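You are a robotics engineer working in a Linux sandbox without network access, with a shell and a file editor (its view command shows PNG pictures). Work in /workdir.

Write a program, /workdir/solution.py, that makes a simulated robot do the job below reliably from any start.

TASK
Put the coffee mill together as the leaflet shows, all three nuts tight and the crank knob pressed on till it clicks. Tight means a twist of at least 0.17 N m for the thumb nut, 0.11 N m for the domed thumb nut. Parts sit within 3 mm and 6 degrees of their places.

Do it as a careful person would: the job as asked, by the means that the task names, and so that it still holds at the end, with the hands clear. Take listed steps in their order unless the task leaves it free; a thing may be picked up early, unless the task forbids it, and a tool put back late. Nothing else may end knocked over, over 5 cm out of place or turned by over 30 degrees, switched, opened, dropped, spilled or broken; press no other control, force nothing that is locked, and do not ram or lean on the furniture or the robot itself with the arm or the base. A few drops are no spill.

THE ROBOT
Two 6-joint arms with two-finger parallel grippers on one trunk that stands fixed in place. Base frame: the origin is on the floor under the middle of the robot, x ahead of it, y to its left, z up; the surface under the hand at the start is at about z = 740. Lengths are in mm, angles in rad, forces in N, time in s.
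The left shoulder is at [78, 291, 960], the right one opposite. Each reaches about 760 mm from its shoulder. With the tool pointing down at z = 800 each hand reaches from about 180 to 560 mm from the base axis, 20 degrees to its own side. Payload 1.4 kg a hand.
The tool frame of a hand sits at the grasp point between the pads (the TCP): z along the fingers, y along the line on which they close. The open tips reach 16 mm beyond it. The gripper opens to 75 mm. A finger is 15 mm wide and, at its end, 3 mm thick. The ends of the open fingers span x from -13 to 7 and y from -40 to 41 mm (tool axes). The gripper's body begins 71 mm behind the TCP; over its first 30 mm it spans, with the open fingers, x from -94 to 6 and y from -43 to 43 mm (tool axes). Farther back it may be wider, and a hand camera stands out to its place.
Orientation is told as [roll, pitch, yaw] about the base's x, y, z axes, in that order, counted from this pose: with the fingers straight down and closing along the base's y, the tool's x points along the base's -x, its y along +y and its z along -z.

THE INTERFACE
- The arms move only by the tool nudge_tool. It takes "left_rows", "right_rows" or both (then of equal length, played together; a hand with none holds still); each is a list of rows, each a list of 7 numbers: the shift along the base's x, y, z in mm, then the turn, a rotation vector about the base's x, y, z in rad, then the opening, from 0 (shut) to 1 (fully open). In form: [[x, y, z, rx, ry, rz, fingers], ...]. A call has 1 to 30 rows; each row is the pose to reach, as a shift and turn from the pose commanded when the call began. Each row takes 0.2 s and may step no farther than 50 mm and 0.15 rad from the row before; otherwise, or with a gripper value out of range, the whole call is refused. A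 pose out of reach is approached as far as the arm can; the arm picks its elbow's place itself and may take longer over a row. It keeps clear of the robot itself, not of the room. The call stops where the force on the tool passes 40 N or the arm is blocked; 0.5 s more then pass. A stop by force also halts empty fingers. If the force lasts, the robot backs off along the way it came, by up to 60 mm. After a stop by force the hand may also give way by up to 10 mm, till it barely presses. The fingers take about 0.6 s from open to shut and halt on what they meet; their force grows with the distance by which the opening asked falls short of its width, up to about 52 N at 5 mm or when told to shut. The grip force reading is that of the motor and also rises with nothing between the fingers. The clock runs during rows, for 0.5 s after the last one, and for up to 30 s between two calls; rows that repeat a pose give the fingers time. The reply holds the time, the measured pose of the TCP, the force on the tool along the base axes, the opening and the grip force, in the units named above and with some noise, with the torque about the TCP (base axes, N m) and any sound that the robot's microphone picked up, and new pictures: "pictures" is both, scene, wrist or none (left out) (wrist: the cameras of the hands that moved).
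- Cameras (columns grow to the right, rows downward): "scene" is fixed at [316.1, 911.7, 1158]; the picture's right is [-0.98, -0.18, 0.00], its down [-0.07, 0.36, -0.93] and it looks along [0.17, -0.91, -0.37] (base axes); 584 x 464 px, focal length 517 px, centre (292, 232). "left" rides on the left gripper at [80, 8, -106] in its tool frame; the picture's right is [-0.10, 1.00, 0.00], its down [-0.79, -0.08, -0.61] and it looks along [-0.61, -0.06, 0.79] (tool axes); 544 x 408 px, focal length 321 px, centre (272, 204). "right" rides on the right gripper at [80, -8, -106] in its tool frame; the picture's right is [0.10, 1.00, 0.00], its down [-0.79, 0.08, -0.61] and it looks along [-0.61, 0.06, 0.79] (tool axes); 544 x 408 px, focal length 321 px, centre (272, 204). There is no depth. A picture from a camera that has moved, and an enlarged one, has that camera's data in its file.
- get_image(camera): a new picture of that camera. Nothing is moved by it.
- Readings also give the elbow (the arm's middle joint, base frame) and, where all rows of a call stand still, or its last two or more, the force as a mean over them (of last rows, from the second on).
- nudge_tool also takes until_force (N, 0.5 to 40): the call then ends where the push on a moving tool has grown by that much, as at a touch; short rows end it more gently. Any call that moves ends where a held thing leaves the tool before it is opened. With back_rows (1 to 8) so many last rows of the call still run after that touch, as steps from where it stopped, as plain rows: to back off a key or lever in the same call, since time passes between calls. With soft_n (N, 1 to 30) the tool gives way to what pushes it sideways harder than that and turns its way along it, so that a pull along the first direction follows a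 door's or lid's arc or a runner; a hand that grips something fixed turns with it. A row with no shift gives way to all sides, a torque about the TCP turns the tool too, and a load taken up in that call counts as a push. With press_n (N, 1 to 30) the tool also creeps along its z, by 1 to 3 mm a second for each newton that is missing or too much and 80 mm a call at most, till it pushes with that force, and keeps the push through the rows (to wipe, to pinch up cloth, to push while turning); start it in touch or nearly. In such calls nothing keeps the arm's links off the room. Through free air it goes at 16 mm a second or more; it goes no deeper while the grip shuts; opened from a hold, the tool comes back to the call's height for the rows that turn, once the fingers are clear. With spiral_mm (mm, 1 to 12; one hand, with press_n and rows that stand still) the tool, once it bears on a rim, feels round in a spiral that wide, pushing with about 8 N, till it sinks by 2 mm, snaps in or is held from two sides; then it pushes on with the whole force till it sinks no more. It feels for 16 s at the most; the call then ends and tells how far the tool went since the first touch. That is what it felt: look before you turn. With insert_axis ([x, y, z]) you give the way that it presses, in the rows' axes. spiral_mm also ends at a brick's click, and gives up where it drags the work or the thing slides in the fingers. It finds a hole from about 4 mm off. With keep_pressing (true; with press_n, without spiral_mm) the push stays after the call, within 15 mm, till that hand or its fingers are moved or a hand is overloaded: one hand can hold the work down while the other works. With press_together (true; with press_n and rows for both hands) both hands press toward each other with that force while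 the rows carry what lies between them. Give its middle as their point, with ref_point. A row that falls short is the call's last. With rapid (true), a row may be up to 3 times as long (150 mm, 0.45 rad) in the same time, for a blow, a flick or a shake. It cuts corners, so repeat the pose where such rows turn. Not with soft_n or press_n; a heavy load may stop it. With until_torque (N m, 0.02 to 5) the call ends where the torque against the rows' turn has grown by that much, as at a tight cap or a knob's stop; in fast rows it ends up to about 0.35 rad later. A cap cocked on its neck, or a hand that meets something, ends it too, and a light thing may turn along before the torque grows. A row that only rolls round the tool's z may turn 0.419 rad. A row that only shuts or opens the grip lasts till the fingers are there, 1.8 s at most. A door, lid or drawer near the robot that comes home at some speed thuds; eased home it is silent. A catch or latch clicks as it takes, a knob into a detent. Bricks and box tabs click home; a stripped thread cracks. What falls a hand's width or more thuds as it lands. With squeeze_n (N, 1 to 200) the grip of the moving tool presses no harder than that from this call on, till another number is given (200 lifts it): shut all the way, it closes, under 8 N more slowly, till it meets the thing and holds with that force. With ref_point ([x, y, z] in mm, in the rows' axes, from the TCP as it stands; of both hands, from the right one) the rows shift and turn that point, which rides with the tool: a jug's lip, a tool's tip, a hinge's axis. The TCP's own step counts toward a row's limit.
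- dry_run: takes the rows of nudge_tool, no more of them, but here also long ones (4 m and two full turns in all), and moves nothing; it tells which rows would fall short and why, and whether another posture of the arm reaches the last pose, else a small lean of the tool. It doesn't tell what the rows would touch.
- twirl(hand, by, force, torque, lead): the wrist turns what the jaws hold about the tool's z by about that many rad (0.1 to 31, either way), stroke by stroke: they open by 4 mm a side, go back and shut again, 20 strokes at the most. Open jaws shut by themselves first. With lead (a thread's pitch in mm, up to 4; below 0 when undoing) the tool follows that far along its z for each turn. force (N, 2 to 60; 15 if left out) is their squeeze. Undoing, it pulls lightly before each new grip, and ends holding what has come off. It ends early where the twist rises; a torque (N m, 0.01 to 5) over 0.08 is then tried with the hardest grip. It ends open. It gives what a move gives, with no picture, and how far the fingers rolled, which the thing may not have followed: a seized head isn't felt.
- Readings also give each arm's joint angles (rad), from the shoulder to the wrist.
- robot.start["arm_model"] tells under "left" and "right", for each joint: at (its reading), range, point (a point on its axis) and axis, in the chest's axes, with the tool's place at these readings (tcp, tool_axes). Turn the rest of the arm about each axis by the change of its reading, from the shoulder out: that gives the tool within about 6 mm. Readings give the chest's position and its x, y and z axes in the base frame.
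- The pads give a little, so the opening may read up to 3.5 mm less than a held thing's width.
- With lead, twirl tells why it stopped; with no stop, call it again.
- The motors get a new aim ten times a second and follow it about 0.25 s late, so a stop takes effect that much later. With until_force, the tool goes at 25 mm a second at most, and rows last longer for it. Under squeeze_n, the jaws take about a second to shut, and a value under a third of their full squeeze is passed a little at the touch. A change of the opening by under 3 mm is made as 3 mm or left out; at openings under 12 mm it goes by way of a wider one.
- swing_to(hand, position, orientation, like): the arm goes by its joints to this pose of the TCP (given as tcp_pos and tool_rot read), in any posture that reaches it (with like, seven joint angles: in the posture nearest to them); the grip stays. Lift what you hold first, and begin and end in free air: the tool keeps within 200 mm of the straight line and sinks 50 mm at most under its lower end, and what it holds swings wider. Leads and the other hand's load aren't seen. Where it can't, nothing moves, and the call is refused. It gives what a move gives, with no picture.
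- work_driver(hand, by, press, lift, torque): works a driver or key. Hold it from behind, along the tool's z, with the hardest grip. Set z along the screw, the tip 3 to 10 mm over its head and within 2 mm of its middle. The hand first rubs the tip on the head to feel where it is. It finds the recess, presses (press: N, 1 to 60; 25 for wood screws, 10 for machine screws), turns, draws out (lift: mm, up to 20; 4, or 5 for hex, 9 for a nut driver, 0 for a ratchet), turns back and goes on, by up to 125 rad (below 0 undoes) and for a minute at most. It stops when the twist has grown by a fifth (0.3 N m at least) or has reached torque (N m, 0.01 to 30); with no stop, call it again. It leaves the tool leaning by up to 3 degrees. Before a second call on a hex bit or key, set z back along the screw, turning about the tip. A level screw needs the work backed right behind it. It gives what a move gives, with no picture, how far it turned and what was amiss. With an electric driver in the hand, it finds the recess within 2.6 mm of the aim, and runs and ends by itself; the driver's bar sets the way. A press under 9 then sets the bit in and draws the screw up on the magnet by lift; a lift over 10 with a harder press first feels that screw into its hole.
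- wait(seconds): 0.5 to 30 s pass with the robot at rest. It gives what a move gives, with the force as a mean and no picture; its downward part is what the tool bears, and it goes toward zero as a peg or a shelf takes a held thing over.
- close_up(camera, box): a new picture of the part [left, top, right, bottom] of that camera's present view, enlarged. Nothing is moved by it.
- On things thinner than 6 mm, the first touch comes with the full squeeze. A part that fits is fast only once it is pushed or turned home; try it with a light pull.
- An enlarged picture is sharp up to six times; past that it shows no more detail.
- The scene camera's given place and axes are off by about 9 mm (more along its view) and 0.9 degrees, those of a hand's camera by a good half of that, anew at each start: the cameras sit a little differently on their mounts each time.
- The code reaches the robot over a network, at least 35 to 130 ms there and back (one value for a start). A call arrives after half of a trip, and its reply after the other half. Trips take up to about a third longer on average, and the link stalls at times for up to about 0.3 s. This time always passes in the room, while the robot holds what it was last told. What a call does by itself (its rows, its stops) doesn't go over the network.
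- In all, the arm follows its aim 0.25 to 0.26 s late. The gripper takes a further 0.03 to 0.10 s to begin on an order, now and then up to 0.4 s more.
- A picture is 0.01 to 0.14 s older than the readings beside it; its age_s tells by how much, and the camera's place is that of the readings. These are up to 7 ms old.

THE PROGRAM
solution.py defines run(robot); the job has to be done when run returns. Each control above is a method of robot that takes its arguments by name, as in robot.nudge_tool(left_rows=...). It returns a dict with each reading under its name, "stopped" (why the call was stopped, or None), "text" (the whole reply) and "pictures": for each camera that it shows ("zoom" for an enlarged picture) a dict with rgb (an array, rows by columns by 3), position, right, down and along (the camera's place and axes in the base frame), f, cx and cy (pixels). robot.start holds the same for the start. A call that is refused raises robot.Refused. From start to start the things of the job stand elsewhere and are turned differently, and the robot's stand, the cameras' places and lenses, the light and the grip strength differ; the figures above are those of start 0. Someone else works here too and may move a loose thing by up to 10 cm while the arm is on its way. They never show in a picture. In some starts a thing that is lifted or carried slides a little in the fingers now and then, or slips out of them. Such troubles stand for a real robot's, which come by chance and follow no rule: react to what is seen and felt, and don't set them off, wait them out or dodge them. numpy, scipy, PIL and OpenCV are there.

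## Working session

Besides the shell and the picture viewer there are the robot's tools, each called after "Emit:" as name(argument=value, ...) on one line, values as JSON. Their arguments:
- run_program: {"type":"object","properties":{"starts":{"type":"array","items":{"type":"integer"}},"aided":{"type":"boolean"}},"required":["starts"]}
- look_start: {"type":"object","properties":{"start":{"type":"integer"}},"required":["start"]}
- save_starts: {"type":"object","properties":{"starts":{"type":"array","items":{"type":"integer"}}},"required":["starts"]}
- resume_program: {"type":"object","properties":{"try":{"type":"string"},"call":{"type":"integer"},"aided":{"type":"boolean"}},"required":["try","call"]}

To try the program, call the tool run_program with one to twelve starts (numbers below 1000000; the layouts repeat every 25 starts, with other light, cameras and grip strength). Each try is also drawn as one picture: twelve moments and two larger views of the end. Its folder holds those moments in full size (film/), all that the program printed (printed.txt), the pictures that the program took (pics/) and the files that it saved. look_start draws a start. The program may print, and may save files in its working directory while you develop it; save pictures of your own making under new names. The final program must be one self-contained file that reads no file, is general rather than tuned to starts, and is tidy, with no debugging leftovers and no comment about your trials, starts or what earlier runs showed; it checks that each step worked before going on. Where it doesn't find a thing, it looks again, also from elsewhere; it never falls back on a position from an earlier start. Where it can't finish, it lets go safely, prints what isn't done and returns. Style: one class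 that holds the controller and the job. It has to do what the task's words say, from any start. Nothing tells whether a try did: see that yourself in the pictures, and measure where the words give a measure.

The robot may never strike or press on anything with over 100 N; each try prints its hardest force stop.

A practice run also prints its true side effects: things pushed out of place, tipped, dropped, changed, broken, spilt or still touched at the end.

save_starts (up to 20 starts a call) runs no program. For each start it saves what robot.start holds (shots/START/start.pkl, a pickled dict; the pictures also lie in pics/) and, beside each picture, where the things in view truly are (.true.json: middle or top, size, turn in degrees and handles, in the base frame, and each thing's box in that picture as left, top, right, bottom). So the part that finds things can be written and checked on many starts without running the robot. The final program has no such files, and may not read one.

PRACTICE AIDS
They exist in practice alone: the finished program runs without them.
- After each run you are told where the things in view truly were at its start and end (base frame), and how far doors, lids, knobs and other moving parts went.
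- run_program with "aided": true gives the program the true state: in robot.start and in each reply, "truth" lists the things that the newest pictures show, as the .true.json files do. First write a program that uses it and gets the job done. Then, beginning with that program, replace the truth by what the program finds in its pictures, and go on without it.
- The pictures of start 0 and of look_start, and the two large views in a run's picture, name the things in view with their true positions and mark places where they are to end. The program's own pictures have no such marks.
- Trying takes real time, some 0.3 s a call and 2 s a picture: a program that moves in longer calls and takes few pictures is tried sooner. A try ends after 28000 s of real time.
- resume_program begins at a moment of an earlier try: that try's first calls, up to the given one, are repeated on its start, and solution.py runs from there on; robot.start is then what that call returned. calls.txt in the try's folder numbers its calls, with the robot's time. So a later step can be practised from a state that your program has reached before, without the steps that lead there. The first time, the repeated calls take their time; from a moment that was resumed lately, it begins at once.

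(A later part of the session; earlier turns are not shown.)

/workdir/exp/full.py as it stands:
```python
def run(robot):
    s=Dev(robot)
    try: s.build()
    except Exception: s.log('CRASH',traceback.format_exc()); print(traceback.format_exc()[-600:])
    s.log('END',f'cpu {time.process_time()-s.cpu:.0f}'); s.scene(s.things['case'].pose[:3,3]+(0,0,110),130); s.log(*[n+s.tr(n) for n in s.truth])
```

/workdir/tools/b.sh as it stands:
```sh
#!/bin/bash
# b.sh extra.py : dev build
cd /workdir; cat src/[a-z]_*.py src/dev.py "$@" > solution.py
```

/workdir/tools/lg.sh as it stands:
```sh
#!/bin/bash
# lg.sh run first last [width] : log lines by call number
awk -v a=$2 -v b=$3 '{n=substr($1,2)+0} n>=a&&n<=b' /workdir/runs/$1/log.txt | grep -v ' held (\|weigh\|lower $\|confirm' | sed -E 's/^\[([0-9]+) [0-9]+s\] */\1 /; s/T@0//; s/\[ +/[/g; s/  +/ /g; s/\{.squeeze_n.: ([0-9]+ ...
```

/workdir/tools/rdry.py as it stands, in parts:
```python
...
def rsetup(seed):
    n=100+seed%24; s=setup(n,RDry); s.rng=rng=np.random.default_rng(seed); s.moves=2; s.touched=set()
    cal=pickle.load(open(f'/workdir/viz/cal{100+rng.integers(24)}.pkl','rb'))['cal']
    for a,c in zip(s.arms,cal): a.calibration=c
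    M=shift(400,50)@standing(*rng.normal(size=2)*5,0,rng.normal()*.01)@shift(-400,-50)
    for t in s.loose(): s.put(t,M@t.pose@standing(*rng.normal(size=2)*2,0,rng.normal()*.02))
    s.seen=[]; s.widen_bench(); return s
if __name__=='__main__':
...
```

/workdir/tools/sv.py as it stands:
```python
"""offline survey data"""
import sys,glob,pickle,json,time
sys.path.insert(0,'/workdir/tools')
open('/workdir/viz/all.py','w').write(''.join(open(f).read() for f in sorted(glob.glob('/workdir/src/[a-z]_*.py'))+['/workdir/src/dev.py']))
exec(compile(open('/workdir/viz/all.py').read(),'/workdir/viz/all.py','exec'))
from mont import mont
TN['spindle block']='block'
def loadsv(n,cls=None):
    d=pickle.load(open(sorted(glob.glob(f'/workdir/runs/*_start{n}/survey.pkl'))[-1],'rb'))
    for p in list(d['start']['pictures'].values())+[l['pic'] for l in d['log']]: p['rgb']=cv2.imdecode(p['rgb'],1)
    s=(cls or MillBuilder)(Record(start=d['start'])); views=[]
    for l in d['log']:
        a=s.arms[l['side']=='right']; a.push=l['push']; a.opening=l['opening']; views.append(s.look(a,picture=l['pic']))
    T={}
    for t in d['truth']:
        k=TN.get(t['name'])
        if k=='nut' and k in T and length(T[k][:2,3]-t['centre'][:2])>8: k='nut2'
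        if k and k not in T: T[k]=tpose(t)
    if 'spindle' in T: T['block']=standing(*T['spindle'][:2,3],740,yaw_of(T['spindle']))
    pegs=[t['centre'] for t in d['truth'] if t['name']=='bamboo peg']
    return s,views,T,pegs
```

```bash
cd /workdir/tools && sed -n 79,90p dry.py | cut -c1-220; sed -i 's/    s.seen=\[\]; s.widen_bench(); return s/    for t in s.things.values(): t.handled=False\n    s.seen=[]; s.widen_bench(); return s/' rdry.py; (python rdry.py 0 1 2 3 4 5 6 7 8 9 10 11 > /tmp/r1.txt 2>&1 &) ; sleep 3; (python rdry.py 12 13 14 15 16 17 18 19 20 21 22 23 > /tmp/r2.txt 2>&1 &) ; cd ..; tools/lg.sh 051_start161 173 190 170; tools/lg.sh 051_start162 205 222 170;  tools/lg.sh 051_start162 556 580 170
```

```text
def setup(n,cls=Dry):
    s,views,T,pegs=loadsv(n,cls); d=pickle.load(open(f'/workdir/viz/cal{n}.pkl','rb')); s.lines=[]; s.c0=time.process_time()
    s.things=d['things']
    for t in s.things.values(): t.fitted=False
    for a,c in zip(s.arms,d['cal']): a.calibration=c; a.aim=a.readings.copy(); a.asked=a.opening
    for t in s.loose():
        t.shape=SHAPES[t.kind]
        k={'first nut':'nut','second nut':'nut2'}.get(t.name,t.name)
        if k in T: s.put(t,d['M']@T[k])
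        t.lost=False
    o=np.concatenate([carry(t.pose,t.shape.outline) for t in s.loose()])
    s.bench,s.back=ConvexHull(o[:,:2]).equations,o[:,0].max()+10
173 see l hopper* 0.41/593 (525.6,249.6,785.3 y68.7 t-4.2,-4.4) (521,250,767 y70 t11)
174 SETBACK hopper the hopper does not show in the hand as it should < finish_part fit fetch pick sight_held sight_held
175 grip l 200 5.1 (534,279,836 y-17 p25)
175 set_down (525.0,244.7,742.2 y72.8 t0.0,0.0)
177 see l hopper* 0.44/595 (522.3,250.7,778.0 y68.7 t-4.2,-4.4) (518,251,759 y70 t11)
180 let_go (532,280,791 y-17 p25)
184 see l hopper 0.73/681 (522.8,245.1,742.9 y68.7 t-0.5,-0.1) (518,249,740 y69 t0)
186 see l case 0.76/1458 (354.9,78.6,742.1 y-110.4 t-0.1,0.2) (353,80,740 y-110 t0)
186 pick left hopper (514,281,791 y9 p26)
189 see l hopper 0.72/682 (521.7,243.3,741.7 y68.4 t-0.2,0.2) (518,249,740 y69 t0)
205 SETBACK hopper the hopper does not show in the hand as it should < finish_part fit fetch pick sight_held sight_held
206 grip l 200 5.1 (457,341,836 y-3 p25)
206 set_down (457.3,305.6,742.2 y86.7 t0.0,0.0)
208 see l hopper* 0.40/657 (450.9,313.5,782.5 y87.2 t4.5,-1.9) (464,315,754 y-93 t16)
211 let_go (457,343,791 y-3 p25)
215 see l hopper 0.72/647 (458.1,306.5,742.7 y85.2 t-0.4,-0.1) (464,312,740 y-94 t0)
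217 see l case 0.75/1438 (354.8,147.3,741.6 y-109.9 t-0.2,0.4) (360,152,740 y-109 t0)
217 pick left hopper (459,343,791 y-5 p13)
220 see l hopper 0.71/813 (459.2,306.1,741.1 y85.5 t-1.0,-0.1) (464,312,740 y-94 t0)
556 see l crank* 0.88/321 (246.4,317.5,788.4 y131.5 t1.3,2.8) (225,349,784 y132 t1)
556 set_down (238.0,353.3,740.0 y-90.0 t0.0,0.0)
559 see l crank* 0.90/334 (236.5,348.8,783.3 y-91.1 t0.3,6.1) (241,317,777 y-90 t3)
561 let_go (236,353,757 y91 p5)
565 see l crank 0.92/349 (234.9,352.3,742.2 y-90.1 t0.3,-0.1) (240,316,740 y-89 t0)
565 pick left crank (235,351,760 y-90 p0)
566 !! nudge_tool None ["left hand out of reach, approached as far as the arm can: row 19 (row 19: the arm would meet the robot's body; short by 3.0 mm and 0.087 rad)"]
566 SETBACK crank the left arm fell short < finish_part fit fetch pick travel drive send
566 pick left crank (235,351,760 y-90 p0)
567 !! nudge_tool None ["left hand out of reach, approached as far as the arm can: row 1 (row 1: the arm would meet the robot's body; short by 8.0 mm and 0.122 rad)"]
567 SETBACK crank the left arm fell short < finish_part fit fetch pick travel drive send
567 pick left crank (235,351,760 y-90 p0)
568 !! nudge_tool None ["left hand out of reach, approached as far as the arm can: row 1 (row 1: the arm would meet the robot's body; short by 7.0 mm and 0.122 rad)"]
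568 SETBACK crank the left arm fell short < finish_part fit fetch pick travel drive send
568 pick left crank (235,354,762 y-90 p13)
571 see l crank 0.89/493 (235.9,356.1,741.9 y-89.6 t0.3,-0.1) (240,316,740 y-89 t0)
574 arrive 7 [-0.7 0.9 -0.6]
575 grip l 8 21.6 (236,358,761 y-90 p13)
576 grip l 200 20.7 (236,358,761 y-90 p13)
579 see l crank* 0.90/468 (239.3,358.0,789.1 y-90.0 t-1.5,-0.2) (243,317,787 y-89 t0)
```

```bash
cd /workdir && grep -n -B12 -A6 "SETBACK crank" runs/051_start170/log.txt | cut -c1-220 | head -40; cat runs/051_start170/printed.txt | tail -20 | cut -c1-200; grep -h "force" runs/04[679]_start*/log.txt runs/051_start*/log.txt | grep '!!' | cut -c1-160
```

```text
458-[603 1125s]   see r case 0.71/728 d [-1.4  1.5 -2.   0.3  0.3  0.2] (365.3,84.7,737.9 y-85.6 t0.6,-0.7) T@0(377,68,740 y-89 t0)
459-[604 1125s]   see r spindle 0.83/738 d [ 0.3 -1.1  1.2 -0.3 -0.8 -0.5] (366.2,82.9,799.1 y-85.0 t-0.2,-0.4) T@0(377,67,800 y-88 t0)
460-[605 1125s]   see r wheel 0.93/424 d [-1.3 -1.3  1.9 -0.4 -0.3  0. ] (365.6,81.5,895.8 y-85.0 t0.3,-0.3) T@0(377,66,896 y-111 t0)
461-[605 1125s]  rise -> 0.8
462-[605 1125s] ===== crank cpu 199
463-[605 1125s] pick left crank (222,233,758 y91 p0)
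464-[609 1136s]  see l crank 0.80/477 d [-8.5  1.9  1.5  1.9  0.8 -0.2] (213.1,233.7,741.5 y91.2 t0.8,-1.9) T@0(241,263,740 y89 t0)
465-[612 1141s]  arrive 6 [ 4.6 -0.4 -2.4]
466-[613 1142s]  arrive 2 [ 4.8  0.1 -2.2]
467-[614 1143s]  arrive 2 [ 4.9  0.3 -1.7]
468-[615 1144s]  arrive 4 [ -5.9   2.1 -12.4]
469-[616 1146s]  !! nudge_tool stopped in row 5 (left hand): the force on the tool passed its limit at 40 N (the readings are from after the stop); the commanded pose is now the measured one ['stopped in row 5 (left hand
470:[616 1146s] SETBACK crank stopped in row 5 (left hand): the force on the tool passed its limit at 40 N (the readings are from after the stop); the commanded pose is now the measured one < finish_part fit fetch pick a
471-[618 1149s] pick left crank (213,234,760 y91 p2)
472-[621 1150s]  see l crank 0.83/469 d [ 1.4 -0.3  2.5 -0.8 -0.5  0.9] (214.5,233.5,744.0 y92.1 t0.4,-1.1) T@0(241,263,740 y90 t0)
473-[624 1154s]  arrive 6 [ 3.9 -1.4 -0.3]
474-[625 1156s]  arrive 4 [ -6.5   0.6 -14.9]
475-[626 1157s]  arrive 5 [ 1.1 -0.4 -0.3]
476-[627 1160s]  grip l {'squeeze_n': 8} 21.4 (213,235,762 y92 p0)
drawer: neither hand can take the drawer to its seat
lid: something has been moved
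crank: stopped in row 5 (left hand): the force on the tool passed its limit at 40 N (the readings are from after the stop); the commanded pose is now the measured one
knob: the knob is not where it was
knob: the knob has tipped
knob: neither hand can stand the knob up
knob: neither hand can stand the knob up
knob: neither hand can stand the knob up
knob: neither hand can stand the knob up
knob: neither hand can stand the knob up
knob: neither hand can stand the knob up
knob: neither hand can stand the knob up
knob: neither hand can stand the knob up
knob: neither hand can stand the knob up
knob: neither hand can stand the knob up
knob: neither hand can stand the knob up
knob: neither hand can stand the knob up
Giving up: the knob could not be dealt with.
Not done: knob.
[182 414s]   !! nudge_tool stopped in row 1 (left hand): the force on the tool passed its limit at 40 N (the readings are from after the stop); the commanded po
[368 748s]  !! nudge_tool stopped in row 5 (right hand): the force on the tool passed its limit at 40 N (the readings are from after the stop); the commanded po
[370 751s] !! nudge_tool stopped in row 6 (right hand): the force on the tool passed its limit at 40 N (the readings are from after the stop); the commanded pos
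[371 753s]  !! nudge_tool stopped in row 8 (right hand): the force on the tool passed its limit at 40 N (the readings are from after the stop); the commanded po
[372 774s]   !! nudge_tool stopped in row 9 (right hand): the force on the tool passed its limit at 40 N (the readings are from after the stop); the commanded p
[373 776s]  !! nudge_tool stopped in row 5 (right hand): the force on the tool passed its limit at 40 N (the readings are from after the stop); the commanded po
[408 880s]  !! nudge_tool stopped in row 3 (right hand): the force on the tool passed its limit at 40 N (the readings are from after the stop); the commanded po
[499 1110s]  !! nudge_tool stopped in row 4 (right hand): the force on the tool passed its limit at 40 N (the readings are from after the stop); the commanded p
[501 1113s] !! nudge_tool stopped in row 8 (right hand): the force on the tool passed its limit at 40 N (the readings are from after the stop); the commanded po
[502 1115s]  !! nudge_tool stopped in row 5 (right hand): the force on the tool passed its limit at 40 N (the readings are from after the stop); the commanded p
[408 785s]    !! nudge_tool stopped in row 3 (left hand): the force on the tool passed its limit at 40 N (the readings are from after the stop); the commanded p
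[616 1146s]  !! nudge_tool stopped in row 5 (left hand): the force on the tool passed its limit at 40 N (the readings are from after the stop); the commanded po
```

```bash
sleep 500; cat /tmp/r1.txt /tmp/r2.txt
```

```text
0 100 1354s cpu79 rel 5 mv 1 set 0 poor 1 crash 0 OK
1 101 1431s cpu123 rel 7 mv 1 set 0 poor 0 crash 0 OK
2 102 1365s cpu76 rel 2 mv 1 set 0 poor 0 crash 0 OK
3 103 1332s cpu76 rel 3 mv 2 set 0 poor 0 crash 0 OK
4 104 1444s cpu98 rel 8 mv 1 set 0 poor 0 crash 0 OK
12 112 1356s cpu81 rel 3 mv 1 set 0 poor 0 crash 0 OK
13 113 1274s cpu81 rel 4 mv 1 set 0 poor 0 crash 0 OK
14 114 1284s cpu64 rel 2 mv 0 set 0 poor 0 crash 0 OK
15 115 1275s cpu78 rel 2 mv 1 set 0 poor 0 crash 0 OK
16 116 1438s cpu91 rel 9 mv 2 set 0 poor 0 crash 0 OK
17 117 1297s cpu53 rel 3 mv 1 set 1 poor 0 crash 0 OK
18 118 1287s cpu57 rel 1 mv 2 set 0 poor 0 crash 0 OK
```

```bash
cd /workdir && sleep 420; cat /tmp/r1.txt /tmp/r2.txt | awk '$9>0 || $NF!="OK" || $10>0' ; wc -l /tmp/r1.txt /tmp/r2.txt; grep -h SETBACK viz/rdry{?,1?,2[0-3]}.txt | cut -c1-150; tools/b.sh exp/full.py; cp -r src old/src_052
```

```text
0 100 1354s cpu79 rel 5 mv 1 set 0 poor 1 crash 0 OK
1 101 1431s cpu123 rel 7 mv 1 set 0 poor 0 crash 0 OK
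2 102 1365s cpu76 rel 2 mv 1 set 0 poor 0 crash 0 OK
3 103 1332s cpu76 rel 3 mv 2 set 0 poor 0 crash 0 OK
4 104 1444s cpu98 rel 8 mv 1 set 0 poor 0 crash 0 OK
5 105 1307s cpu76 rel 3 mv 0 set 0 poor 0 crash 0 OK
6 106 1339s cpu53 rel 1 mv 1 set 0 poor 0 crash 0 OK
7 107 1295s cpu98 rel 4 mv 2 set 0 poor 0 crash 0 OK
8 108 1332s cpu109 rel 3 mv 1 set 0 poor 0 crash 0 OK
9 109 1375s cpu74 rel 3 mv 2 set 0 poor 0 crash 0 OK
12 112 1356s cpu81 rel 3 mv 1 set 0 poor 0 crash 0 OK
13 113 1274s cpu81 rel 4 mv 1 set 0 poor 0 crash 0 OK
14 114 1284s cpu64 rel 2 mv 0 set 0 poor 0 crash 0 OK
15 115 1275s cpu78 rel 2 mv 1 set 0 poor 0 crash 0 OK
16 116 1438s cpu91 rel 9 mv 2 set 0 poor 0 crash 0 OK
17 117 1297s cpu53 rel 3 mv 1 set 1 poor 0 crash 0 OK
18 118 1287s cpu57 rel 1 mv 2 set 0 poor 0 crash 0 OK
19 119 1361s cpu72 rel 4 mv 2 set 0 poor 0 crash 0 OK
20 120 1328s cpu57 rel 1 mv 0 set 0 poor 0 crash 0 OK
21 121 1293s cpu62 rel 2 mv 2 set 0 poor 0 crash 0 OK
22 122 1384s cpu114 rel 6 mv 0 set 1 poor 0 crash 0 OK
23 123 1238s cpu86 rel 2 mv 1 set 0 poor 0 crash 0 OK
  10 /tmp/r1.txt
  12 /tmp/r2.txt
  22 total
[876s c41]SETBACK wheel neither hand can take the wheel to a free spot < finish_part fit fetch relay
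[387s c77]SETBACK first nut neither hand can take the first nut to a free spot < finish_part fit fetch relay
```

Emit:
run_program(starts=[177,180,182,183,184,185,189,191,192,193,194,196], aided=true)

```text
start 177: the program ran to its end; ended at 1819 s after 930 calls; force stops 0; side effects: none; picture: runs/052_start177/film.png
truly, at the start (base frame, mm): coffee mill case middle [456.0, 35.0, 794.0], turned -8.0 degrees; mill drawer middle [317.0, 74.0, 763.0], turned 5.0 degrees; grinding ring middle [307.0, -54.0, 752.0], turned -30.0 degrees; spindle middle [541.0, -113.0, 813.0], turned -94.0 degrees; hopper middle [510.0, 316.0, 760.0], turned -123.0 degrees; hopper lid middle [358.0, 220.0, 751.0], turned -2.0 degrees; bush middle [633.0, -200.0, 745.0], turned 1.0 degrees; setting wheel middle [581.0, 22.0, 744.0], turned -69.0 degrees; crank middle [238.0, 225.0, 750.0], turned -81.0 degrees; washer middle [490.0, -110.0, 774.0], turned -94.0 degrees; thumb nut middle [371.0, -96.0, 752.0], turned 5.0 degrees; thumb nut middle [569.0, -45.0, 752.0], turned 47.0 degrees; domed thumb nut middle [235.0, 59.0, 751.0], turned -152.0 degrees; crank knob middle [427.0, -107.0, 757.0], turned -125.0 degrees; bamboo peg middle [315.0, -255.0, 790.0], turned -90.0 degrees; bamboo peg middle [357.0, -255.0, 790.0], turned -90.0 degrees
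truly, at the end (base frame, mm): coffee mill case middle [386.0, 148.0, 794.0], turned -93.0 degrees; mill drawer middle [354.0, 149.0, 773.0], turned -93.0 degrees; hopper middle [385.0, 148.0, 850.0], turned -93.0 degrees; hopper lid middle [386.0, 148.0, 875.0], turned -19.0 degrees; setting wheel middle [386.0, 147.0, 900.0], turned -73.0 degrees; thumb nut middle [337.0, 203.0, 846.0], turned -161.0 degrees; crank knob middle [384.0, 61.0, 919.0], turned -84.0 degrees; bamboo peg middle [315.0, -299.0, 790.0], turned -90.0 degrees; bamboo rail middle [265.0, -505.0, 751.0], turned -90.0 degrees; bamboo peg middle [357.0, -299.0, 790.0], turned -90.0 degrees; bamboo rail middle [323.0, -505.0, 751.0], turned -90.0 degrees; bamboo peg middle [315.0, -255.0, 790.0], turned -90.0 degrees; bamboo peg middle [399.0, -299.0, 790.0], turned -90.0 degrees; bamboo peg middle [357.0, -255.0, 790.0], turned -90.0 degrees; bamboo peg middle [399.0, -255.0, 790.0], turned -90.0 degrees; bamboo peg middle [441.0, -299.0, 790.0], turned -90.0 degrees
case: stopped in row 6 (left hand): the held thing left the tool; the commanded pose is now the measured one
second nut: something has been moved
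The coffee mill is put together.

start 180: the program ran to its end; ended at 1542 s after 779 calls; force stops 0; side effects: none; picture: runs/052_start180/film.png
truly, at the start (base frame, mm): coffee mill case middle [576.0, 189.0, 794.0], turned -91.0 degrees; mill drawer middle [408.0, 165.0, 763.0], turned -155.0 degrees; grinding ring middle [365.0, 46.0, 752.0], turned 22.0 degrees; spindle middle [527.0, 42.0, 813.0], turned -87.0 degrees; hopper middle [637.0, 348.0, 760.0], turned -3.0 degrees; hopper lid middle [499.0, 331.0, 751.0], turned -81.0 degrees; bush middle [408.0, 294.0, 745.0], turned -22.0 degrees; setting wheel middle [454.0, -29.0, 744.0], turned -161.0 degrees; crank middle [370.0, 366.0, 750.0], turned -147.0 degrees; washer middle [475.0, 39.0, 774.0], turned -87.0 degrees; thumb nut middle [376.0, -16.0, 752.0], turned -8.0 degrees; thumb nut middle [634.0, -88.0, 752.0], turned 157.0 degrees; domed thumb nut middle [579.0, -41.0, 751.0], turned -151.0 degrees; crank knob middle [353.0, -106.0, 757.0], turned 56.0 degrees; bamboo rail middle [365.0, -405.0, 751.0], turned -90.0 degrees; bamboo rail middle [423.0, -405.0, 751.0], turned -90.0 degrees
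truly, at the end (base frame, mm): coffee mill case middle [359.0, 182.0, 794.0], turned -100.0 degrees; mill drawer middle [327.0, 187.0, 773.0], turned -100.0 degrees; hopper middle [358.0, 182.0, 850.0], turned -100.0 degrees; hopper lid middle [359.0, 182.0, 875.0], turned -94.0 degrees; bush middle [359.0, 182.0, 891.0], turned -4.0 degrees; setting wheel middle [359.0, 182.0, 900.0], turned -98.0 degrees; crank middle [352.0, 141.0, 912.0], turned -99.0 degrees; washer middle [359.0, 181.0, 916.0], turned 96.0 degrees; thumb nut middle [401.0, 122.0, 846.0], turned -11.0 degrees; thumb nut middle [317.0, 243.0, 846.0], turned 142.0 degrees; domed thumb nut middle [359.0, 182.0, 929.0], turned -178.0 degrees; crank knob middle [345.0, 97.0, 921.0], turned 90.0 degrees; bamboo rail middle [365.0, -405.0, 751.0], turned -90.0 degrees; bamboo rail middle [423.0, -405.0, 751.0], turned -90.0 degrees; bamboo peg middle [415.0, -199.0, 790.0], turned -90.0 degrees; bamboo peg middle [457.0, -199.0, 790.0], turned -90.0 degrees
The coffee mill is put together.

start 182: the program ran to its end; ended at 1595 s after 829 calls; force stops 0; side effects: none; picture: runs/052_start182/film.png
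truly, at the start (base frame, mm): coffee mill case middle [510.0, 56.0, 794.0], turned -102.0 degrees; mill drawer middle [308.0, 51.0, 763.0], turned 3.0 degrees; grinding ring middle [323.0, -171.0, 752.0], turned 58.0 degrees; spindle middle [535.0, -157.0, 813.0], turned -77.0 degrees; hopper middle [495.0, 234.0, 760.0], turned 92.0 degrees; hopper lid middle [351.0, 254.0, 751.0], turned -144.0 degrees; bush middle [393.0, -46.0, 745.0], turned -121.0 degrees; setting wheel middle [380.0, 7.0, 744.0], turned 180.0 degrees; crank middle [260.0, 264.0, 750.0], turned -86.0 degrees; washer middle [484.0, -169.0, 774.0], turned -77.0 degrees; thumb nut middle [258.0, -157.0, 752.0], turned 174.0 degrees; thumb nut middle [479.0, -88.0, 752.0], turned 8.0 degrees; domed thumb nut middle [387.0, 133.0, 751.0], turned -134.0 degrees; crank knob middle [397.0, -112.0, 757.0], turned -3.0 degrees; bamboo peg middle [315.0, -255.0, 790.0], turned -90.0 degrees; bamboo peg middle [357.0, -255.0, 790.0], turned -90.0 degrees
truly, at the end (base frame, mm): coffee mill case middle [322.0, 44.0, 794.0], turned -134.0 degrees; mill drawer middle [298.0, 66.0, 773.0], turned -134.0 degrees; hopper middle [320.0, 44.0, 850.0], turned 46.0 degrees; hopper lid middle [322.0, 44.0, 875.0], turned -178.0 degrees; bush middle [322.0, 44.0, 891.0], turned -81.0 degrees; setting wheel middle [322.0, 44.0, 900.0], turned -66.0 degrees; crank middle [292.0, 14.0, 912.0], turned -135.0 degrees; washer middle [322.0, 43.0, 916.0], turned 32.0 degrees; thumb nut middle [323.0, -29.0, 846.0], turned 150.0 degrees; thumb nut middle [321.0, 118.0, 846.0], turned 19.0 degrees; domed thumb nut middle [322.0, 44.0, 929.0], turned -121.0 degrees; crank knob middle [261.0, -17.0, 921.0], turned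 104.0 degrees; bamboo rail middle [265.0, -505.0, 751.0], turned -90.0 degrees; bamboo peg middle [315.0, -299.0, 790.0], turned -90.0 degrees; bamboo rail middle [323.0, -505.0, 751.0], turned -90.0 degrees; bamboo peg middle [357.0, -299.0, 790.0], turned -90.0 degrees
case: something has been moved
hopper: stopped in row 7 (left hand): the held thing left the tool; the commanded pose is now the measured one
The coffee mill is put together.

start 183: the program ran to its end; ended at 1593 s after 854 calls; force stops 0; side effects: none; picture: runs/052_start183/film.png
truly, at the start (base frame, mm): coffee mill case middle [479.0, 80.0, 794.0], turned -94.0 degrees; mill drawer middle [318.0, 94.0, 763.0], turned -144.0 degrees; grinding ring middle [416.0, -49.0, 752.0], turned -160.0 degrees; spindle middle [610.0, -76.0, 813.0], turned -78.0 degrees; hopper middle [563.0, 370.0, 760.0], turned 52.0 degrees; hopper lid middle [400.0, 300.0, 751.0], turned -177.0 degrees; bush middle [598.0, 60.0, 745.0], turned 42.0 degrees; setting wheel middle [306.0, -74.0, 744.0], turned 10.0 degrees; crank middle [296.0, 301.0, 750.0], turned -101.0 degrees; washer middle [559.0, -86.0, 774.0], turned -78.0 degrees; thumb nut middle [559.0, 193.0, 752.0], turned -34.0 degrees; thumb nut middle [633.0, 14.0, 752.0], turned 1.0 degrees; domed thumb nut middle [515.0, -151.0, 751.0], turned 15.0 degrees; crank knob middle [336.0, 206.0, 757.0], turned 160.0 degrees; bamboo peg middle [365.0, -205.0, 790.0], turned -90.0 degrees; bamboo peg middle [365.0, -249.0, 790.0], turned -90.0 degrees
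truly, at the end (base frame, mm): coffee mill case middle [370.0, 87.0, 794.0], turned -95.0 degrees; mill drawer middle [338.0, 90.0, 773.0], turned -95.0 degrees; hopper middle [369.0, 87.0, 850.0], turned 85.0 degrees; hopper lid middle [370.0, 86.0, 875.0], turned 148.0 degrees; thumb nut middle [417.0, 30.0, 846.0], turned -76.0 degrees; thumb nut middle [323.0, 143.0, 846.0], turned -43.0 degrees; crank knob middle [361.0, -1.0, 919.0], turned -104.0 degrees; bamboo rail middle [315.0, -455.0, 751.0], turned -90.0 degrees; bamboo rail middle [373.0, -455.0, 751.0], turned -90.0 degrees; bamboo peg middle [365.0, -249.0, 790.0], turned -90.0 degrees; bamboo peg middle [407.0, -249.0, 790.0], turned -90.0 degrees; bamboo peg middle [365.0, -205.0, 790.0], turned -90.0 degrees; bamboo peg middle [449.0, -249.0, 790.0], turned -90.0 degrees; bamboo peg middle [407.0, -205.0, 790.0], turned -90.0 degrees; bamboo peg middle [449.0, -205.0, 790.0], turned -90.0 degrees; bamboo peg middle [491.0, -249.0, 790.0], turned -90.0 degrees
hopper: stopped in row 7 (left hand): the held thing left the tool; the commanded pose is now the measured one
The coffee mill is put together.

start 184: the program ran to its end; ended at 1656 s after 856 calls; force stops 0; side effects: none; picture: runs/052_start184/film.png
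truly, at the start (base frame, mm): coffee mill case middle [480.0, 124.0, 794.0], turned -91.0 degrees; mill drawer middle [336.0, 138.0, 763.0], turned 3.0 degrees; grinding ring middle [390.0, 2.0, 752.0], turned -173.0 degrees; spindle middle [615.0, -95.0, 813.0], turned -68.0 degrees; hopper middle [578.0, 280.0, 760.0], turned 2.0 degrees; hopper lid middle [366.0, 281.0, 751.0], turned -109.0 degrees; bush middle [321.0, -74.0, 745.0], turned 145.0 degrees; setting wheel middle [395.0, -88.0, 744.0], turned -99.0 degrees; crank middle [461.0, 365.0, 750.0], turned 95.0 degrees; washer middle [567.0, -114.0, 774.0], turned -68.0 degrees; thumb nut middle [484.0, -127.0, 752.0], turned -135.0 degrees; thumb nut middle [620.0, -29.0, 752.0], turned -36.0 degrees; domed thumb nut middle [618.0, 21.0, 751.0], turned -75.0 degrees; crank knob middle [331.0, -143.0, 757.0], turned 97.0 degrees; bamboo peg middle [365.0, -205.0, 790.0], turned -90.0 degrees; bamboo peg middle [407.0, -205.0, 790.0], turned -90.0 degrees
truly, at the end (base frame, mm): crank knob middle [368.0, 44.0, 920.0], turned 157.0 degrees; bamboo rail middle [315.0, -455.0, 751.0], turned -90.0 degrees; bamboo rail middle [373.0, -455.0, 751.0], turned -90.0 degrees; bamboo peg middle [365.0, -249.0, 790.0], turned -90.0 degrees; bamboo peg middle [407.0, -249.0, 790.0], turned -90.0 degrees; bamboo peg middle [365.0, -205.0, 790.0], turned -90.0 degrees; bamboo peg middle [449.0, -249.0, 790.0], turned -90.0 degrees; bamboo peg middle [407.0, -205.0, 790.0], turned -90.0 degrees; bamboo peg middle [449.0, -205.0, 790.0], turned -90.0 degrees; bamboo peg middle [491.0, -249.0, 790.0], turned -90.0 degrees; drainer base middle [525.0, -455.0, 753.0], turned -90.0 degrees; peg block middle [470.0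, -227.0, 752.0], turned -90.0 degrees; bamboo peg middle [491.0, -205.0, 790.0], turned -90.0 degrees; bamboo peg middle [533.0, -249.0, 790.0], turned -90.0 degrees; bamboo peg middle [533.0, -205.0, 790.0], turned -90.0 degrees; glass post middle [575.0, -249.0, 807.0], turned -90.0 degrees
The coffee mill is put together.

start 185: the program ran to its end; ended at 1622 s after 811 calls; force stops 0; side effects: none; picture: runs/052_start185/film.png
truly, at the start (base frame, mm): coffee mill case middle [491.0, 123.0, 794.0], turned -91.0 degrees; mill drawer middle [362.0, 88.0, 763.0], turned 177.0 degrees; grinding ring middle [614.0, 131.0, 752.0], turned 173.0 degrees; spindle middle [487.0, -54.0, 813.0], turned -88.0 degrees; hopper middle [584.0, 277.0, 760.0], turned -88.0 degrees; hopper lid middle [378.0, 323.0, 751.0], turned 6.0 degrees; bush middle [449.0, -116.0, 745.0], turned 105.0 degrees; setting wheel middle [555.0, -86.0, 744.0], turned -132.0 degrees; crank middle [275.0, 318.0, 750.0], turned 75.0 degrees; washer middle [435.0, -56.0, 774.0], turned -88.0 degrees; thumb nut middle [358.0, -128.0, 752.0], turned 101.0 degrees; thumb nut middle [559.0, -23.0, 752.0], turned 136.0 degrees; domed thumb nut middle [364.0, -74.0, 751.0], turned 25.0 degrees; crank knob middle [293.0, -160.0, 757.0], turned 27.0 degrees; bamboo peg middle [365.0, -205.0, 790.0], turned -90.0 degrees; bamboo peg middle [365.0, -249.0, 790.0], turned -90.0 degrees
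truly, at the end (base frame, mm): coffee mill case middle [351.0, 133.0, 794.0], turned -117.0 degrees; mill drawer middle [323.0, 149.0, 773.0], turned -117.0 degrees; hopper middle [351.0, 134.0, 850.0], turned -117.0 degrees; hopper lid middle [351.0, 134.0, 875.0], turned -26.0 degrees; crank middle [332.0, 96.0, 911.0], turned -117.0 degrees; thumb nut middle [374.0, 63.0, 846.0], turned 49.0 degrees; thumb nut middle [329.0, 203.0, 846.0], turned 176.0 degrees; domed thumb nut middle [350.0, 133.0, 929.0], turned 47.0 degrees; crank knob middle [312.0, 57.0, 920.0], turned 57.0 degrees; bamboo rail middle [315.0, -455.0, 751.0], turned -90.0 degrees; bamboo rail middle [373.0, -455.0, 751.0], turned -90.0 degrees; bamboo peg middle [365.0, -249.0, 790.0], turned -90.0 degrees; bamboo peg middle [407.0, -249.0, 790.0], turned -90.0 degrees; bamboo peg middle [365.0, -205.0, 790.0], turned -90.0 degrees; bamboo peg middle [449.0, -249.0, 790.0], turned -90.0 degrees; bamboo peg middle [407.0, -205.0, 790.0], turned -90.0 degrees
drawer: something has been moved
first nut: something has been moved
The coffee mill is put together.

start 189: the program ran to its end; ended at 1545 s after 808 calls; force stops 0; side effects: none; picture: runs/052_start189/film.png
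truly, at the start (base frame, mm): coffee mill case middle [423.0, 63.0, 794.0], turned -89.0 degrees; mill drawer middle [265.0, 35.0, 763.0], turned -173.0 degrees; grinding ring middle [320.0, -153.0, 752.0], turned -42.0 degrees; spindle middle [584.0, -134.0, 813.0], turned -87.0 degrees; hopper middle [515.0, 312.0, 760.0], turned 111.0 degrees; hopper lid middle [355.0, 221.0, 751.0], turned -71.0 degrees; bush middle [264.0, -75.0, 745.0], turned -175.0 degrees; setting wheel middle [544.0, 27.0, 744.0], turned 0.0 degrees; crank middle [242.0, 180.0, 750.0], turned -102.0 degrees; washer middle [532.0, -137.0, 774.0], turned -87.0 degrees; thumb nut middle [407.0, -196.0, 752.0], turned -57.0 degrees; thumb nut middle [587.0, 188.0, 752.0], turned -77.0 degrees; domed thumb nut middle [633.0, -231.0, 751.0], turned -29.0 degrees; crank knob middle [414.0, -102.0, 757.0], turned 27.0 degrees; bamboo peg middle [315.0, -255.0, 790.0], turned -90.0 degrees; bamboo peg middle [357.0, -255.0, 790.0], turned -90.0 degrees
truly, at the end (base frame, mm): coffee mill case middle [342.0, 39.0, 794.0], turned -126.0 degrees; hopper middle [341.0, 39.0, 850.0], turned 54.0 degrees; thumb nut middle [353.0, -34.0, 846.0], turned -171.0 degrees; domed thumb nut middle [341.0, 38.0, 929.0], turned -88.0 degrees; bamboo rail middle [265.0, -505.0, 751.0], turned -90.0 degrees; bamboo peg middle [315.0, -299.0, 790.0], turned -90.0 degrees; bamboo rail middle [323.0, -505.0, 751.0], turned -90.0 degrees; bamboo peg middle [357.0, -299.0, 790.0], turned -90.0 degrees; bamboo peg middle [315.0, -255.0, 790.0], turned -90.0 degrees; bamboo peg middle [399.0, -299.0, 790.0], turned -90.0 degrees; bamboo peg middle [357.0, -255.0, 790.0], turned -90.0 degrees; bamboo peg middle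 [399.0, -255.0, 790.0], turned -90.0 degrees; bamboo peg middle [441.0, -299.0, 790.0], turned -90.0 degrees; bamboo peg middle [441.0, -255.0, 790.0], turned -90.0 degrees; peg block middle [420.0, -277.0, 752.0], turned -90.0 degrees; bamboo peg middle [483.0, -299.0, 790.0], turned -90.0 degrees
first nut: stopped in row 7 (right hand): the held thing left the tool; the commanded pose is now the measured one
The coffee mill is put together.

start 191: the program ran to its end; ended at 1638 s after 842 calls; force stops 0; side effects: none; picture: runs/052_start191/film.png
truly, at the start (base frame, mm): coffee mill case middle [491.0, 34.0, 794.0], turned 111.0 degrees; mill drawer middle [244.0, 48.0, 763.0], turned -7.0 degrees; grinding ring middle [330.0, 81.0, 752.0], turned 108.0 degrees; spindle middle [517.0, -126.0, 813.0], turned -100.0 degrees; hopper middle [519.0, 295.0, 760.0], turned -49.0 degrees; hopper lid middle [342.0, 240.0, 751.0], turned -114.0 degrees; bush middle [336.0, 136.0, 745.0], turned 176.0 degrees; setting wheel middle [459.0, -203.0, 744.0], turned -93.0 degrees; crank middle [246.0, 207.0, 750.0], turned -71.0 degrees; washer middle [466.0, -116.0, 774.0], turned -100.0 degrees; thumb nut middle [586.0, -96.0, 752.0], turned 7.0 degrees; thumb nut middle [571.0, -184.0, 752.0], turned -110.0 degrees; domed thumb nut middle [321.0, -2.0, 751.0], turned -81.0 degrees; crank knob middle [340.0, -148.0, 757.0], turned 97.0 degrees; bamboo peg middle [315.0, -255.0, 790.0], turned -90.0 degrees; bamboo peg middle [357.0, -255.0, 790.0], turned -90.0 degrees
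truly, at the end (base frame, mm): coffee mill case middle [395.0, 141.0, 794.0], turned -126.0 degrees; mill drawer middle [369.0, 160.0, 773.0], turned -126.0 degrees; hopper middle [394.0, 141.0, 850.0], turned -126.0 degrees; crank middle [370.0, 106.0, 911.0], turned -126.0 degrees; crank knob middle [344.0, 70.0, 919.0], turned 119.0 degrees; bamboo rail middle [265.0, -505.0, 751.0], turned -90.0 degrees; bamboo peg middle [315.0, -299.0, 790.0], turned -90.0 degrees; bamboo rail middle [323.0, -505.0, 751.0], turned -90.0 degrees; bamboo peg middle [357.0, -299.0, 790.0], turned -90.0 degrees; bamboo peg middle [315.0, -255.0, 790.0], turned -90.0 degrees; bamboo peg middle [399.0, -299.0, 790.0], turned -90.0 degrees; bamboo peg middle [357.0, -255.0, 790.0], turned -90.0 degrees; bamboo peg middle [399.0, -255.0, 790.0], turned -90.0 degrees; bamboo peg middle [441.0, -299.0, 790.0], turned -90.0 degrees; bamboo peg middle [441.0, -255.0, 790.0], turned -90.0 degrees; peg block middle [420.0, -277.0, 752.0], turned -90.0 degrees
The coffee mill is put together.

start 192: the program ran to its end; ended at 1651 s after 862 calls; force stops 0; side effects: none; picture: runs/052_start192/film.png
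truly, at the start (base frame, mm): coffee mill case middle [446.0, 89.0, 794.0], turned 5.0 degrees; mill drawer middle [290.0, 0.0, 763.0], turned 24.0 degrees; grinding ring middle [522.0, -149.0, 752.0], turned -98.0 degrees; spindle middle [517.0, -51.0, 813.0], turned -85.0 degrees; hopper middle [509.0, 284.0, 760.0], turned -69.0 degrees; hopper lid middle [358.0, 290.0, 751.0], turned 117.0 degrees; bush middle [274.0, 158.0, 745.0], turned 30.0 degrees; setting wheel middle [568.0, 50.0, 744.0], turned 102.0 degrees; crank middle [250.0, 261.0, 750.0], turned -94.0 degrees; washer middle [465.0, -55.0, 774.0], turned -85.0 degrees; thumb nut middle [582.0, -59.0, 752.0], turned 29.0 degrees; thumb nut middle [387.0, -39.0, 752.0], turned 117.0 degrees; domed thumb nut middle [376.0, -169.0, 751.0], turned -71.0 degrees; crank knob middle [447.0, -150.0, 757.0], turned 30.0 degrees; bamboo peg middle [315.0, -255.0, 790.0], turned -90.0 degrees; bamboo peg middle [357.0, -255.0, 790.0], turned -90.0 degrees
truly, at the end (base frame, mm): coffee mill case middle [356.0, 108.0, 794.0], turned -119.0 degrees; mill drawer middle [328.0, 123.0, 773.0], turned -119.0 degrees; hopper middle [356.0, 108.0, 850.0], turned -119.0 degrees; hopper lid middle [356.0, 108.0, 875.0], turned 89.0 degrees; bush middle [356.0, 108.0, 891.0], turned -12.0 degrees; setting wheel middle [356.0, 107.0, 900.0], turned 138.0 degrees; crank middle [336.0, 71.0, 912.0], turned -119.0 degrees; washer middle [356.0, 107.0, 916.0], turned -71.0 degrees; thumb nut middle [336.0, 179.0, 846.0], turned 68.0 degrees; thumb nut middle [376.0, 37.0, 846.0], turned 96.0 degrees; domed thumb nut middle [356.0, 107.0, 929.0], turned -37.0 degrees; crank knob middle [315.0, 32.0, 920.0], turned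 46.0 degrees; bamboo peg middle [315.0, -299.0, 790.0], turned -90.0 degrees; bamboo rail middle [265.0, -505.0, 751.0], turned -90.0 degrees; bamboo rail middle [323.0, -505.0, 751.0], turned -90.0 degrees; bamboo peg middle [357.0, -299.0, 790.0], turned -90.0 degrees
The coffee mill is put together.

start 193: the program ran to its end; ended at 1454 s after 765 calls; force stops 0; side effects: none; picture: runs/052_start193/film.png
truly, at the start (base frame, mm): coffee mill case middle [503.0, 21.0, 794.0], turned 166.0 degrees; mill drawer middle [314.0, 5.0, 763.0], turned -7.0 degrees; grinding ring middle [413.0, -118.0, 752.0], turned -114.0 degrees; spindle middle [517.0, -219.0, 813.0], turned -83.0 degrees; hopper middle [551.0, 200.0, 760.0], turned -91.0 degrees; hopper lid middle [348.0, 188.0, 751.0], turned 63.0 degrees; bush middle [530.0, -136.0, 745.0], turned -99.0 degrees; setting wheel middle [347.0, -241.0, 744.0], turned -39.0 degrees; crank middle [438.0, 210.0, 750.0], turned -89.0 degrees; washer middle [465.0, -226.0, 774.0], turned -83.0 degrees; thumb nut middle [353.0, -103.0, 752.0], turned -103.0 degrees; thumb nut middle [338.0, -167.0, 752.0], turned -173.0 degrees; domed thumb nut middle [598.0, -127.0, 751.0], turned 59.0 degrees; crank knob middle [278.0, -243.0, 757.0], turned -118.0 degrees; bamboo peg middle [365.0, -305.0, 790.0], turned -90.0 degrees; bamboo peg middle [407.0, -305.0, 790.0], turned -90.0 degrees
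truly, at the end (base frame, mm): coffee mill case middle [337.0, 71.0, 794.0], turned -126.0 degrees; hopper middle [336.0, 71.0, 850.0], turned -126.0 degrees; crank knob middle [286.0, 1.0, 921.0], turned -78.0 degrees; bamboo peg middle [365.0, -349.0, 790.0], turned -90.0 degrees; bamboo peg middle [365.0, -305.0, 790.0], turned -90.0 degrees; bamboo peg middle [407.0, -349.0, 790.0], turned -90.0 degrees; bamboo rail middle [315.0, -555.0, 751.0], turned -90.0 degrees; bamboo peg middle [407.0, -305.0, 790.0], turned -90.0 degrees; bamboo rail middle [373.0, -555.0, 751.0], turned -90.0 degrees; bamboo peg middle [449.0, -349.0, 790.0], turned -90.0 degrees; bamboo peg middle [449.0, -305.0, 790.0], turned -90.0 degrees; bamboo peg middle [491.0, -349.0, 790.0], turned -90.0 degrees; bamboo peg middle [491.0, -305.0, 790.0], turned -90.0 degrees; peg block middle [470.0, -327.0, 752.0], turned -90.0 degrees; bamboo peg middle [533.0, -349.0, 790.0], turned -90.0 degrees; bamboo peg middle [533.0, -305.0, 790.0], turned -90.0 degrees
The coffee mill is put together.

start 194: the program ran to its end; ended at 1575 s after 829 calls; force stops 0; side effects: none; picture: runs/052_start194/film.png
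truly, at the start (base frame, mm): coffee mill case middle [490.0, 95.0, 794.0], turned 168.0 degrees; mill drawer middle [286.0, 106.0, 763.0], turned 86.0 degrees; grinding ring middle [311.0, 13.0, 752.0], turned 105.0 degrees; spindle middle [541.0, -127.0, 813.0], turned -99.0 degrees; hopper middle [491.0, 263.0, 760.0], turned 1.0 degrees; hopper lid middle [308.0, 233.0, 751.0], turned -91.0 degrees; bush middle [409.0, -29.0, 745.0], turned -48.0 degrees; setting wheel middle [334.0, -138.0, 744.0], turned 159.0 degrees; crank middle [276.0, 315.0, 750.0], turned 10.0 degrees; washer middle [489.0, -120.0, 774.0], turned -99.0 degrees; thumb nut middle [550.0, -44.0, 752.0], turned 36.0 degrees; thumb nut middle [454.0, -61.0, 752.0], turned -30.0 degrees; domed thumb nut middle [451.0, -199.0, 751.0], turned 124.0 degrees; crank knob middle [253.0, -276.0, 757.0], turned -20.0 degrees; bamboo peg middle [315.0, -255.0, 790.0], turned -90.0 degrees; bamboo peg middle [357.0, -255.0, 790.0], turned -90.0 degrees
truly, at the end (base frame, mm): coffee mill case middle [341.0, 110.0, 794.0], turned -118.0 degrees; mill drawer middle [312.0, 125.0, 773.0], turned -118.0 degrees; hopper middle [340.0, 111.0, 850.0], turned 62.0 degrees; hopper lid middle [341.0, 111.0, 875.0], turned -108.0 degrees; bush middle [341.0, 111.0, 891.0], turned -46.0 degrees; setting wheel middle [340.0, 110.0, 900.0], turned -164.0 degrees; crank middle [322.0, 73.0, 911.0], turned -117.0 degrees; washer middle [340.0, 110.0, 916.0], turned -71.0 degrees; thumb nut middle [319.0, 181.0, 846.0], turned 55.0 degrees; thumb nut middle [362.0, 40.0, 846.0], turned -51.0 degrees; domed thumb nut middle [341.0, 110.0, 930.0], turned -94.0 degrees; crank knob middle [302.0, 33.0, 920.0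], turned 27.0 degrees; bamboo peg middle [315.0, -299.0, 790.0], turned -90.0 degrees; bamboo rail middle [265.0, -505.0, 751.0], turned -90.0 degrees; bamboo rail middle [323.0, -505.0, 751.0], turned -90.0 degrees; bamboo peg middle [357.0, -299.0, 790.0], turned -90.0 degrees
The coffee mill is put together.

start 196: the program ran to its end; ended at 1533 s after 853 calls; force stops 0; side effects: none; picture: runs/052_start196/film.png
truly, at the start (base frame, mm): coffee mill case middle [485.0, 165.0, 794.0], turned -90.0 degrees; mill drawer middle [326.0, 191.0, 763.0], turned 84.0 degrees; grinding ring middle [612.0, 108.0, 752.0], turned -59.0 degrees; spindle middle [591.0, -65.0, 813.0], turned -70.0 degrees; hopper middle [554.0, 359.0, 760.0], turned -45.0 degrees; hopper lid middle [397.0, 366.0, 751.0], turned -67.0 degrees; bush middle [321.0, 59.0, 745.0], turned -94.0 degrees; setting wheel middle [385.0, -6.0, 744.0], turned 80.0 degrees; crank middle [294.0, 312.0, 750.0], turned 100.0 degrees; washer middle [542.0, -83.0, 774.0], turned -70.0 degrees; thumb nut middle [291.0, 4.0, 752.0], turned 106.0 degrees; thumb nut middle [597.0, 167.0, 752.0], turned 6.0 degrees; domed thumb nut middle [395.0, 50.0, 751.0], turned 73.0 degrees; crank knob middle [431.0, -68.0, 757.0], turned -16.0 degrees; bamboo peg middle [365.0, -155.0, 790.0], turned -90.0 degrees; bamboo peg middle [365.0, -199.0, 790.0], turned -90.0 degrees
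truly, at the end (base frame, mm): coffee mill case middle [400.0, 170.0, 794.0], turned -109.0 degrees; mill drawer middle [369.0, 181.0, 773.0], turned -109.0 degrees; spindle middle [398.0, 170.0, 865.0], turned -8.0 degrees; hopper middle [399.0, 170.0, 850.0], turned -109.0 degrees; hopper lid middle [398.0, 170.0, 875.0], turned -99.0 degrees; bush middle [398.0, 170.0, 891.0], turned -69.0 degrees; setting wheel middle [398.0, 169.0, 901.0], turned 113.0 degrees; crank middle [392.0, 127.0, 910.0], turned -98.0 degrees; washer middle [560.0, -83.0, 767.0], turned -121.0 degrees; thumb nut middle [367.0, 236.0, 846.0], turned -5.0 degrees; bamboo rail middle [315.0, -405.0, 751.0], turned -90.0 degrees; bamboo rail middle [373.0, -405.0, 751.0], turned -90.0 degrees; bamboo peg middle [365.0, -199.0, 790.0], turned -90.0 degrees; bamboo peg middle [407.0, -199.0, 790.0], turned -90.0 degrees; bamboo peg middle [365.0, -155.0, 790.0], turned -90.0 degrees; bamboo peg middle [449.0, -199.0, 790.0], turned -90.0 degrees
drawer: stopped in row 6 (left hand): the held thing left the tool; the commanded pose is now the measured one
washer: the washer does not go on
washer: no clear way for the right hand
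washer: the washer does not go on
washer: the fingers missed the washer
washer: neither hand can take the washer to its seat
washer: the washer is not where it was
washer: the left hand cannot reach its goal
washer: neither hand can take the washer to its seat
washer: neither hand can take the washer to its seat
washer: neither hand can take the washer to its seat
washer: neither hand can take the washer to its seat
washer: neither hand can take the washer to its seat
washer: neither hand can take the washer to its seat
washer: neither hand can take the washer to its seat
Giving up: the washer could not be dealt with.
Not done: washer, dome, knob.
```

```bash
cd /workdir; for d in runs/052_start*; do echo -n "$(basename $d) "; tail -1 $d/log.txt | sed -E 's/^\[[^]]*\] *//' | tr ' ' '\n' | paste -sd' ' | grep -o '\(crank\|washer\|dome\|knob\|case\|spindle\)T@[0-9]*([^)]*)' | tr '\n' ' '; echo; done | cut -c1-260; grep -n "== washer" runs/052_start196/log.txt
```

```text
052_start177 caseT@0(386,148,740 y-93 t0) spindleT@0(386,148,800 y-92 t1) crankT@0(385,106,896 y-92 t5) washerT@0(387,147,914 y-109 t3) domeT@0(386,147,918 y-93 t1) knobT@0(384,61,901 y-84 t5) 
052_start180 caseT@0(359,182,740 y-100 t0) spindleT@0(359,182,800 y-101 t0) crankT@0(352,141,898 y-99 t4) washerT@0(359,181,914 y96 t2) domeT@0(359,182,918 y-178 t0) knobT@0(345,97,903 y90 t4) 
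052_start182 caseT@0(322,44,740 y-134 t0) spindleT@0(322,44,800 y-46 t0) crankT@0(292,14,898 y-135 t4) washerT@0(322,43,914 y32 t2) domeT@0(322,44,918 y-121 t0) knobT@0(261,-17,903 y104 t4) 
052_start183 caseT@0(370,87,740 y-95 t0) spindleT@0(370,86,800 y-6 t1) crankT@0(366,44,896 y-96 t5) washerT@0(370,84,914 y149 t2) domeT@0(370,85,918 y159 t1) knobT@0(361,-1,901 y-104 t5) 
052_start184 caseT@0(369,131,740 y-93 t0) spindleT@0(369,130,800 y-1 t1) crankT@0(369,88,896 y-91 t5) washerT@0(370,129,914 y104 t3) domeT@0(369,129,918 y-75 t1) knobT@0(368,44,901 y157 t5) 
052_start185 caseT@0(351,133,740 y-117 t0) spindleT@0(351,134,800 y-27 t1) crankT@0(332,96,897 y-117 t5) washerT@0(350,133,914 y-160 t2) domeT@0(350,133,918 y47 t1) knobT@0(312,57,902 y57 t5) 
052_start189 caseT@0(342,39,740 y-126 t0) spindleT@0(341,39,800 y-35 t1) crankT@0(317,4,897 y-124 t4) washerT@0(341,38,914 y20 t2) domeT@0(341,38,918 y-88 t1) knobT@0(292,-32,903 y-37 t4) 
052_start191 caseT@0(395,141,740 y-126 t0) spindleT@0(395,140,800 y-36 t0) crankT@0(370,106,896 y-126 t5) washerT@0(394,140,914 y178 t2) domeT@0(395,140,918 y-53 t0) knobT@0(344,70,901 y119 t5) 
052_start192 caseT@0(356,108,740 y-119 t0) spindleT@0(356,108,800 y-27 t1) crankT@0(336,71,897 y-119 t5) washerT@0(356,107,914 y-71 t2) domeT@0(356,107,918 y-37 t1) knobT@0(315,32,902 y46 t5) 
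052_start193 caseT@0(337,71,740 y-126 t0) spindleT@0(337,71,800 y-38 t1) crankT@0(312,37,897 y-126 t4) washerT@0(336,70,914 y70 t3) domeT@0(337,71,918 y116 t1) knobT@0(286,1,902 y-78 t4) 
052_start194 caseT@0(341,110,740 y-118 t0) spindleT@0(341,111,800 y-27 t0) crankT@0(322,73,896 y-117 t5) washerT@0(340,110,914 y-71 t3) domeT@0(341,110,918 y-94 t0) knobT@0(302,33,901 y27 t5) 
052_start196 caseT@0(400,170,740 y-109 t0) spindleT@0(398,170,800 y-8 t1) crankT@0(392,127,892 y-98 t8) washerT@0(560,-83,766 y-121 t0) domeT@0(395,50,740 y73 t0) knobT@0(431,-68,740 y-16 t0) 
497:[587 1123s] ===== washer cpu 238
```

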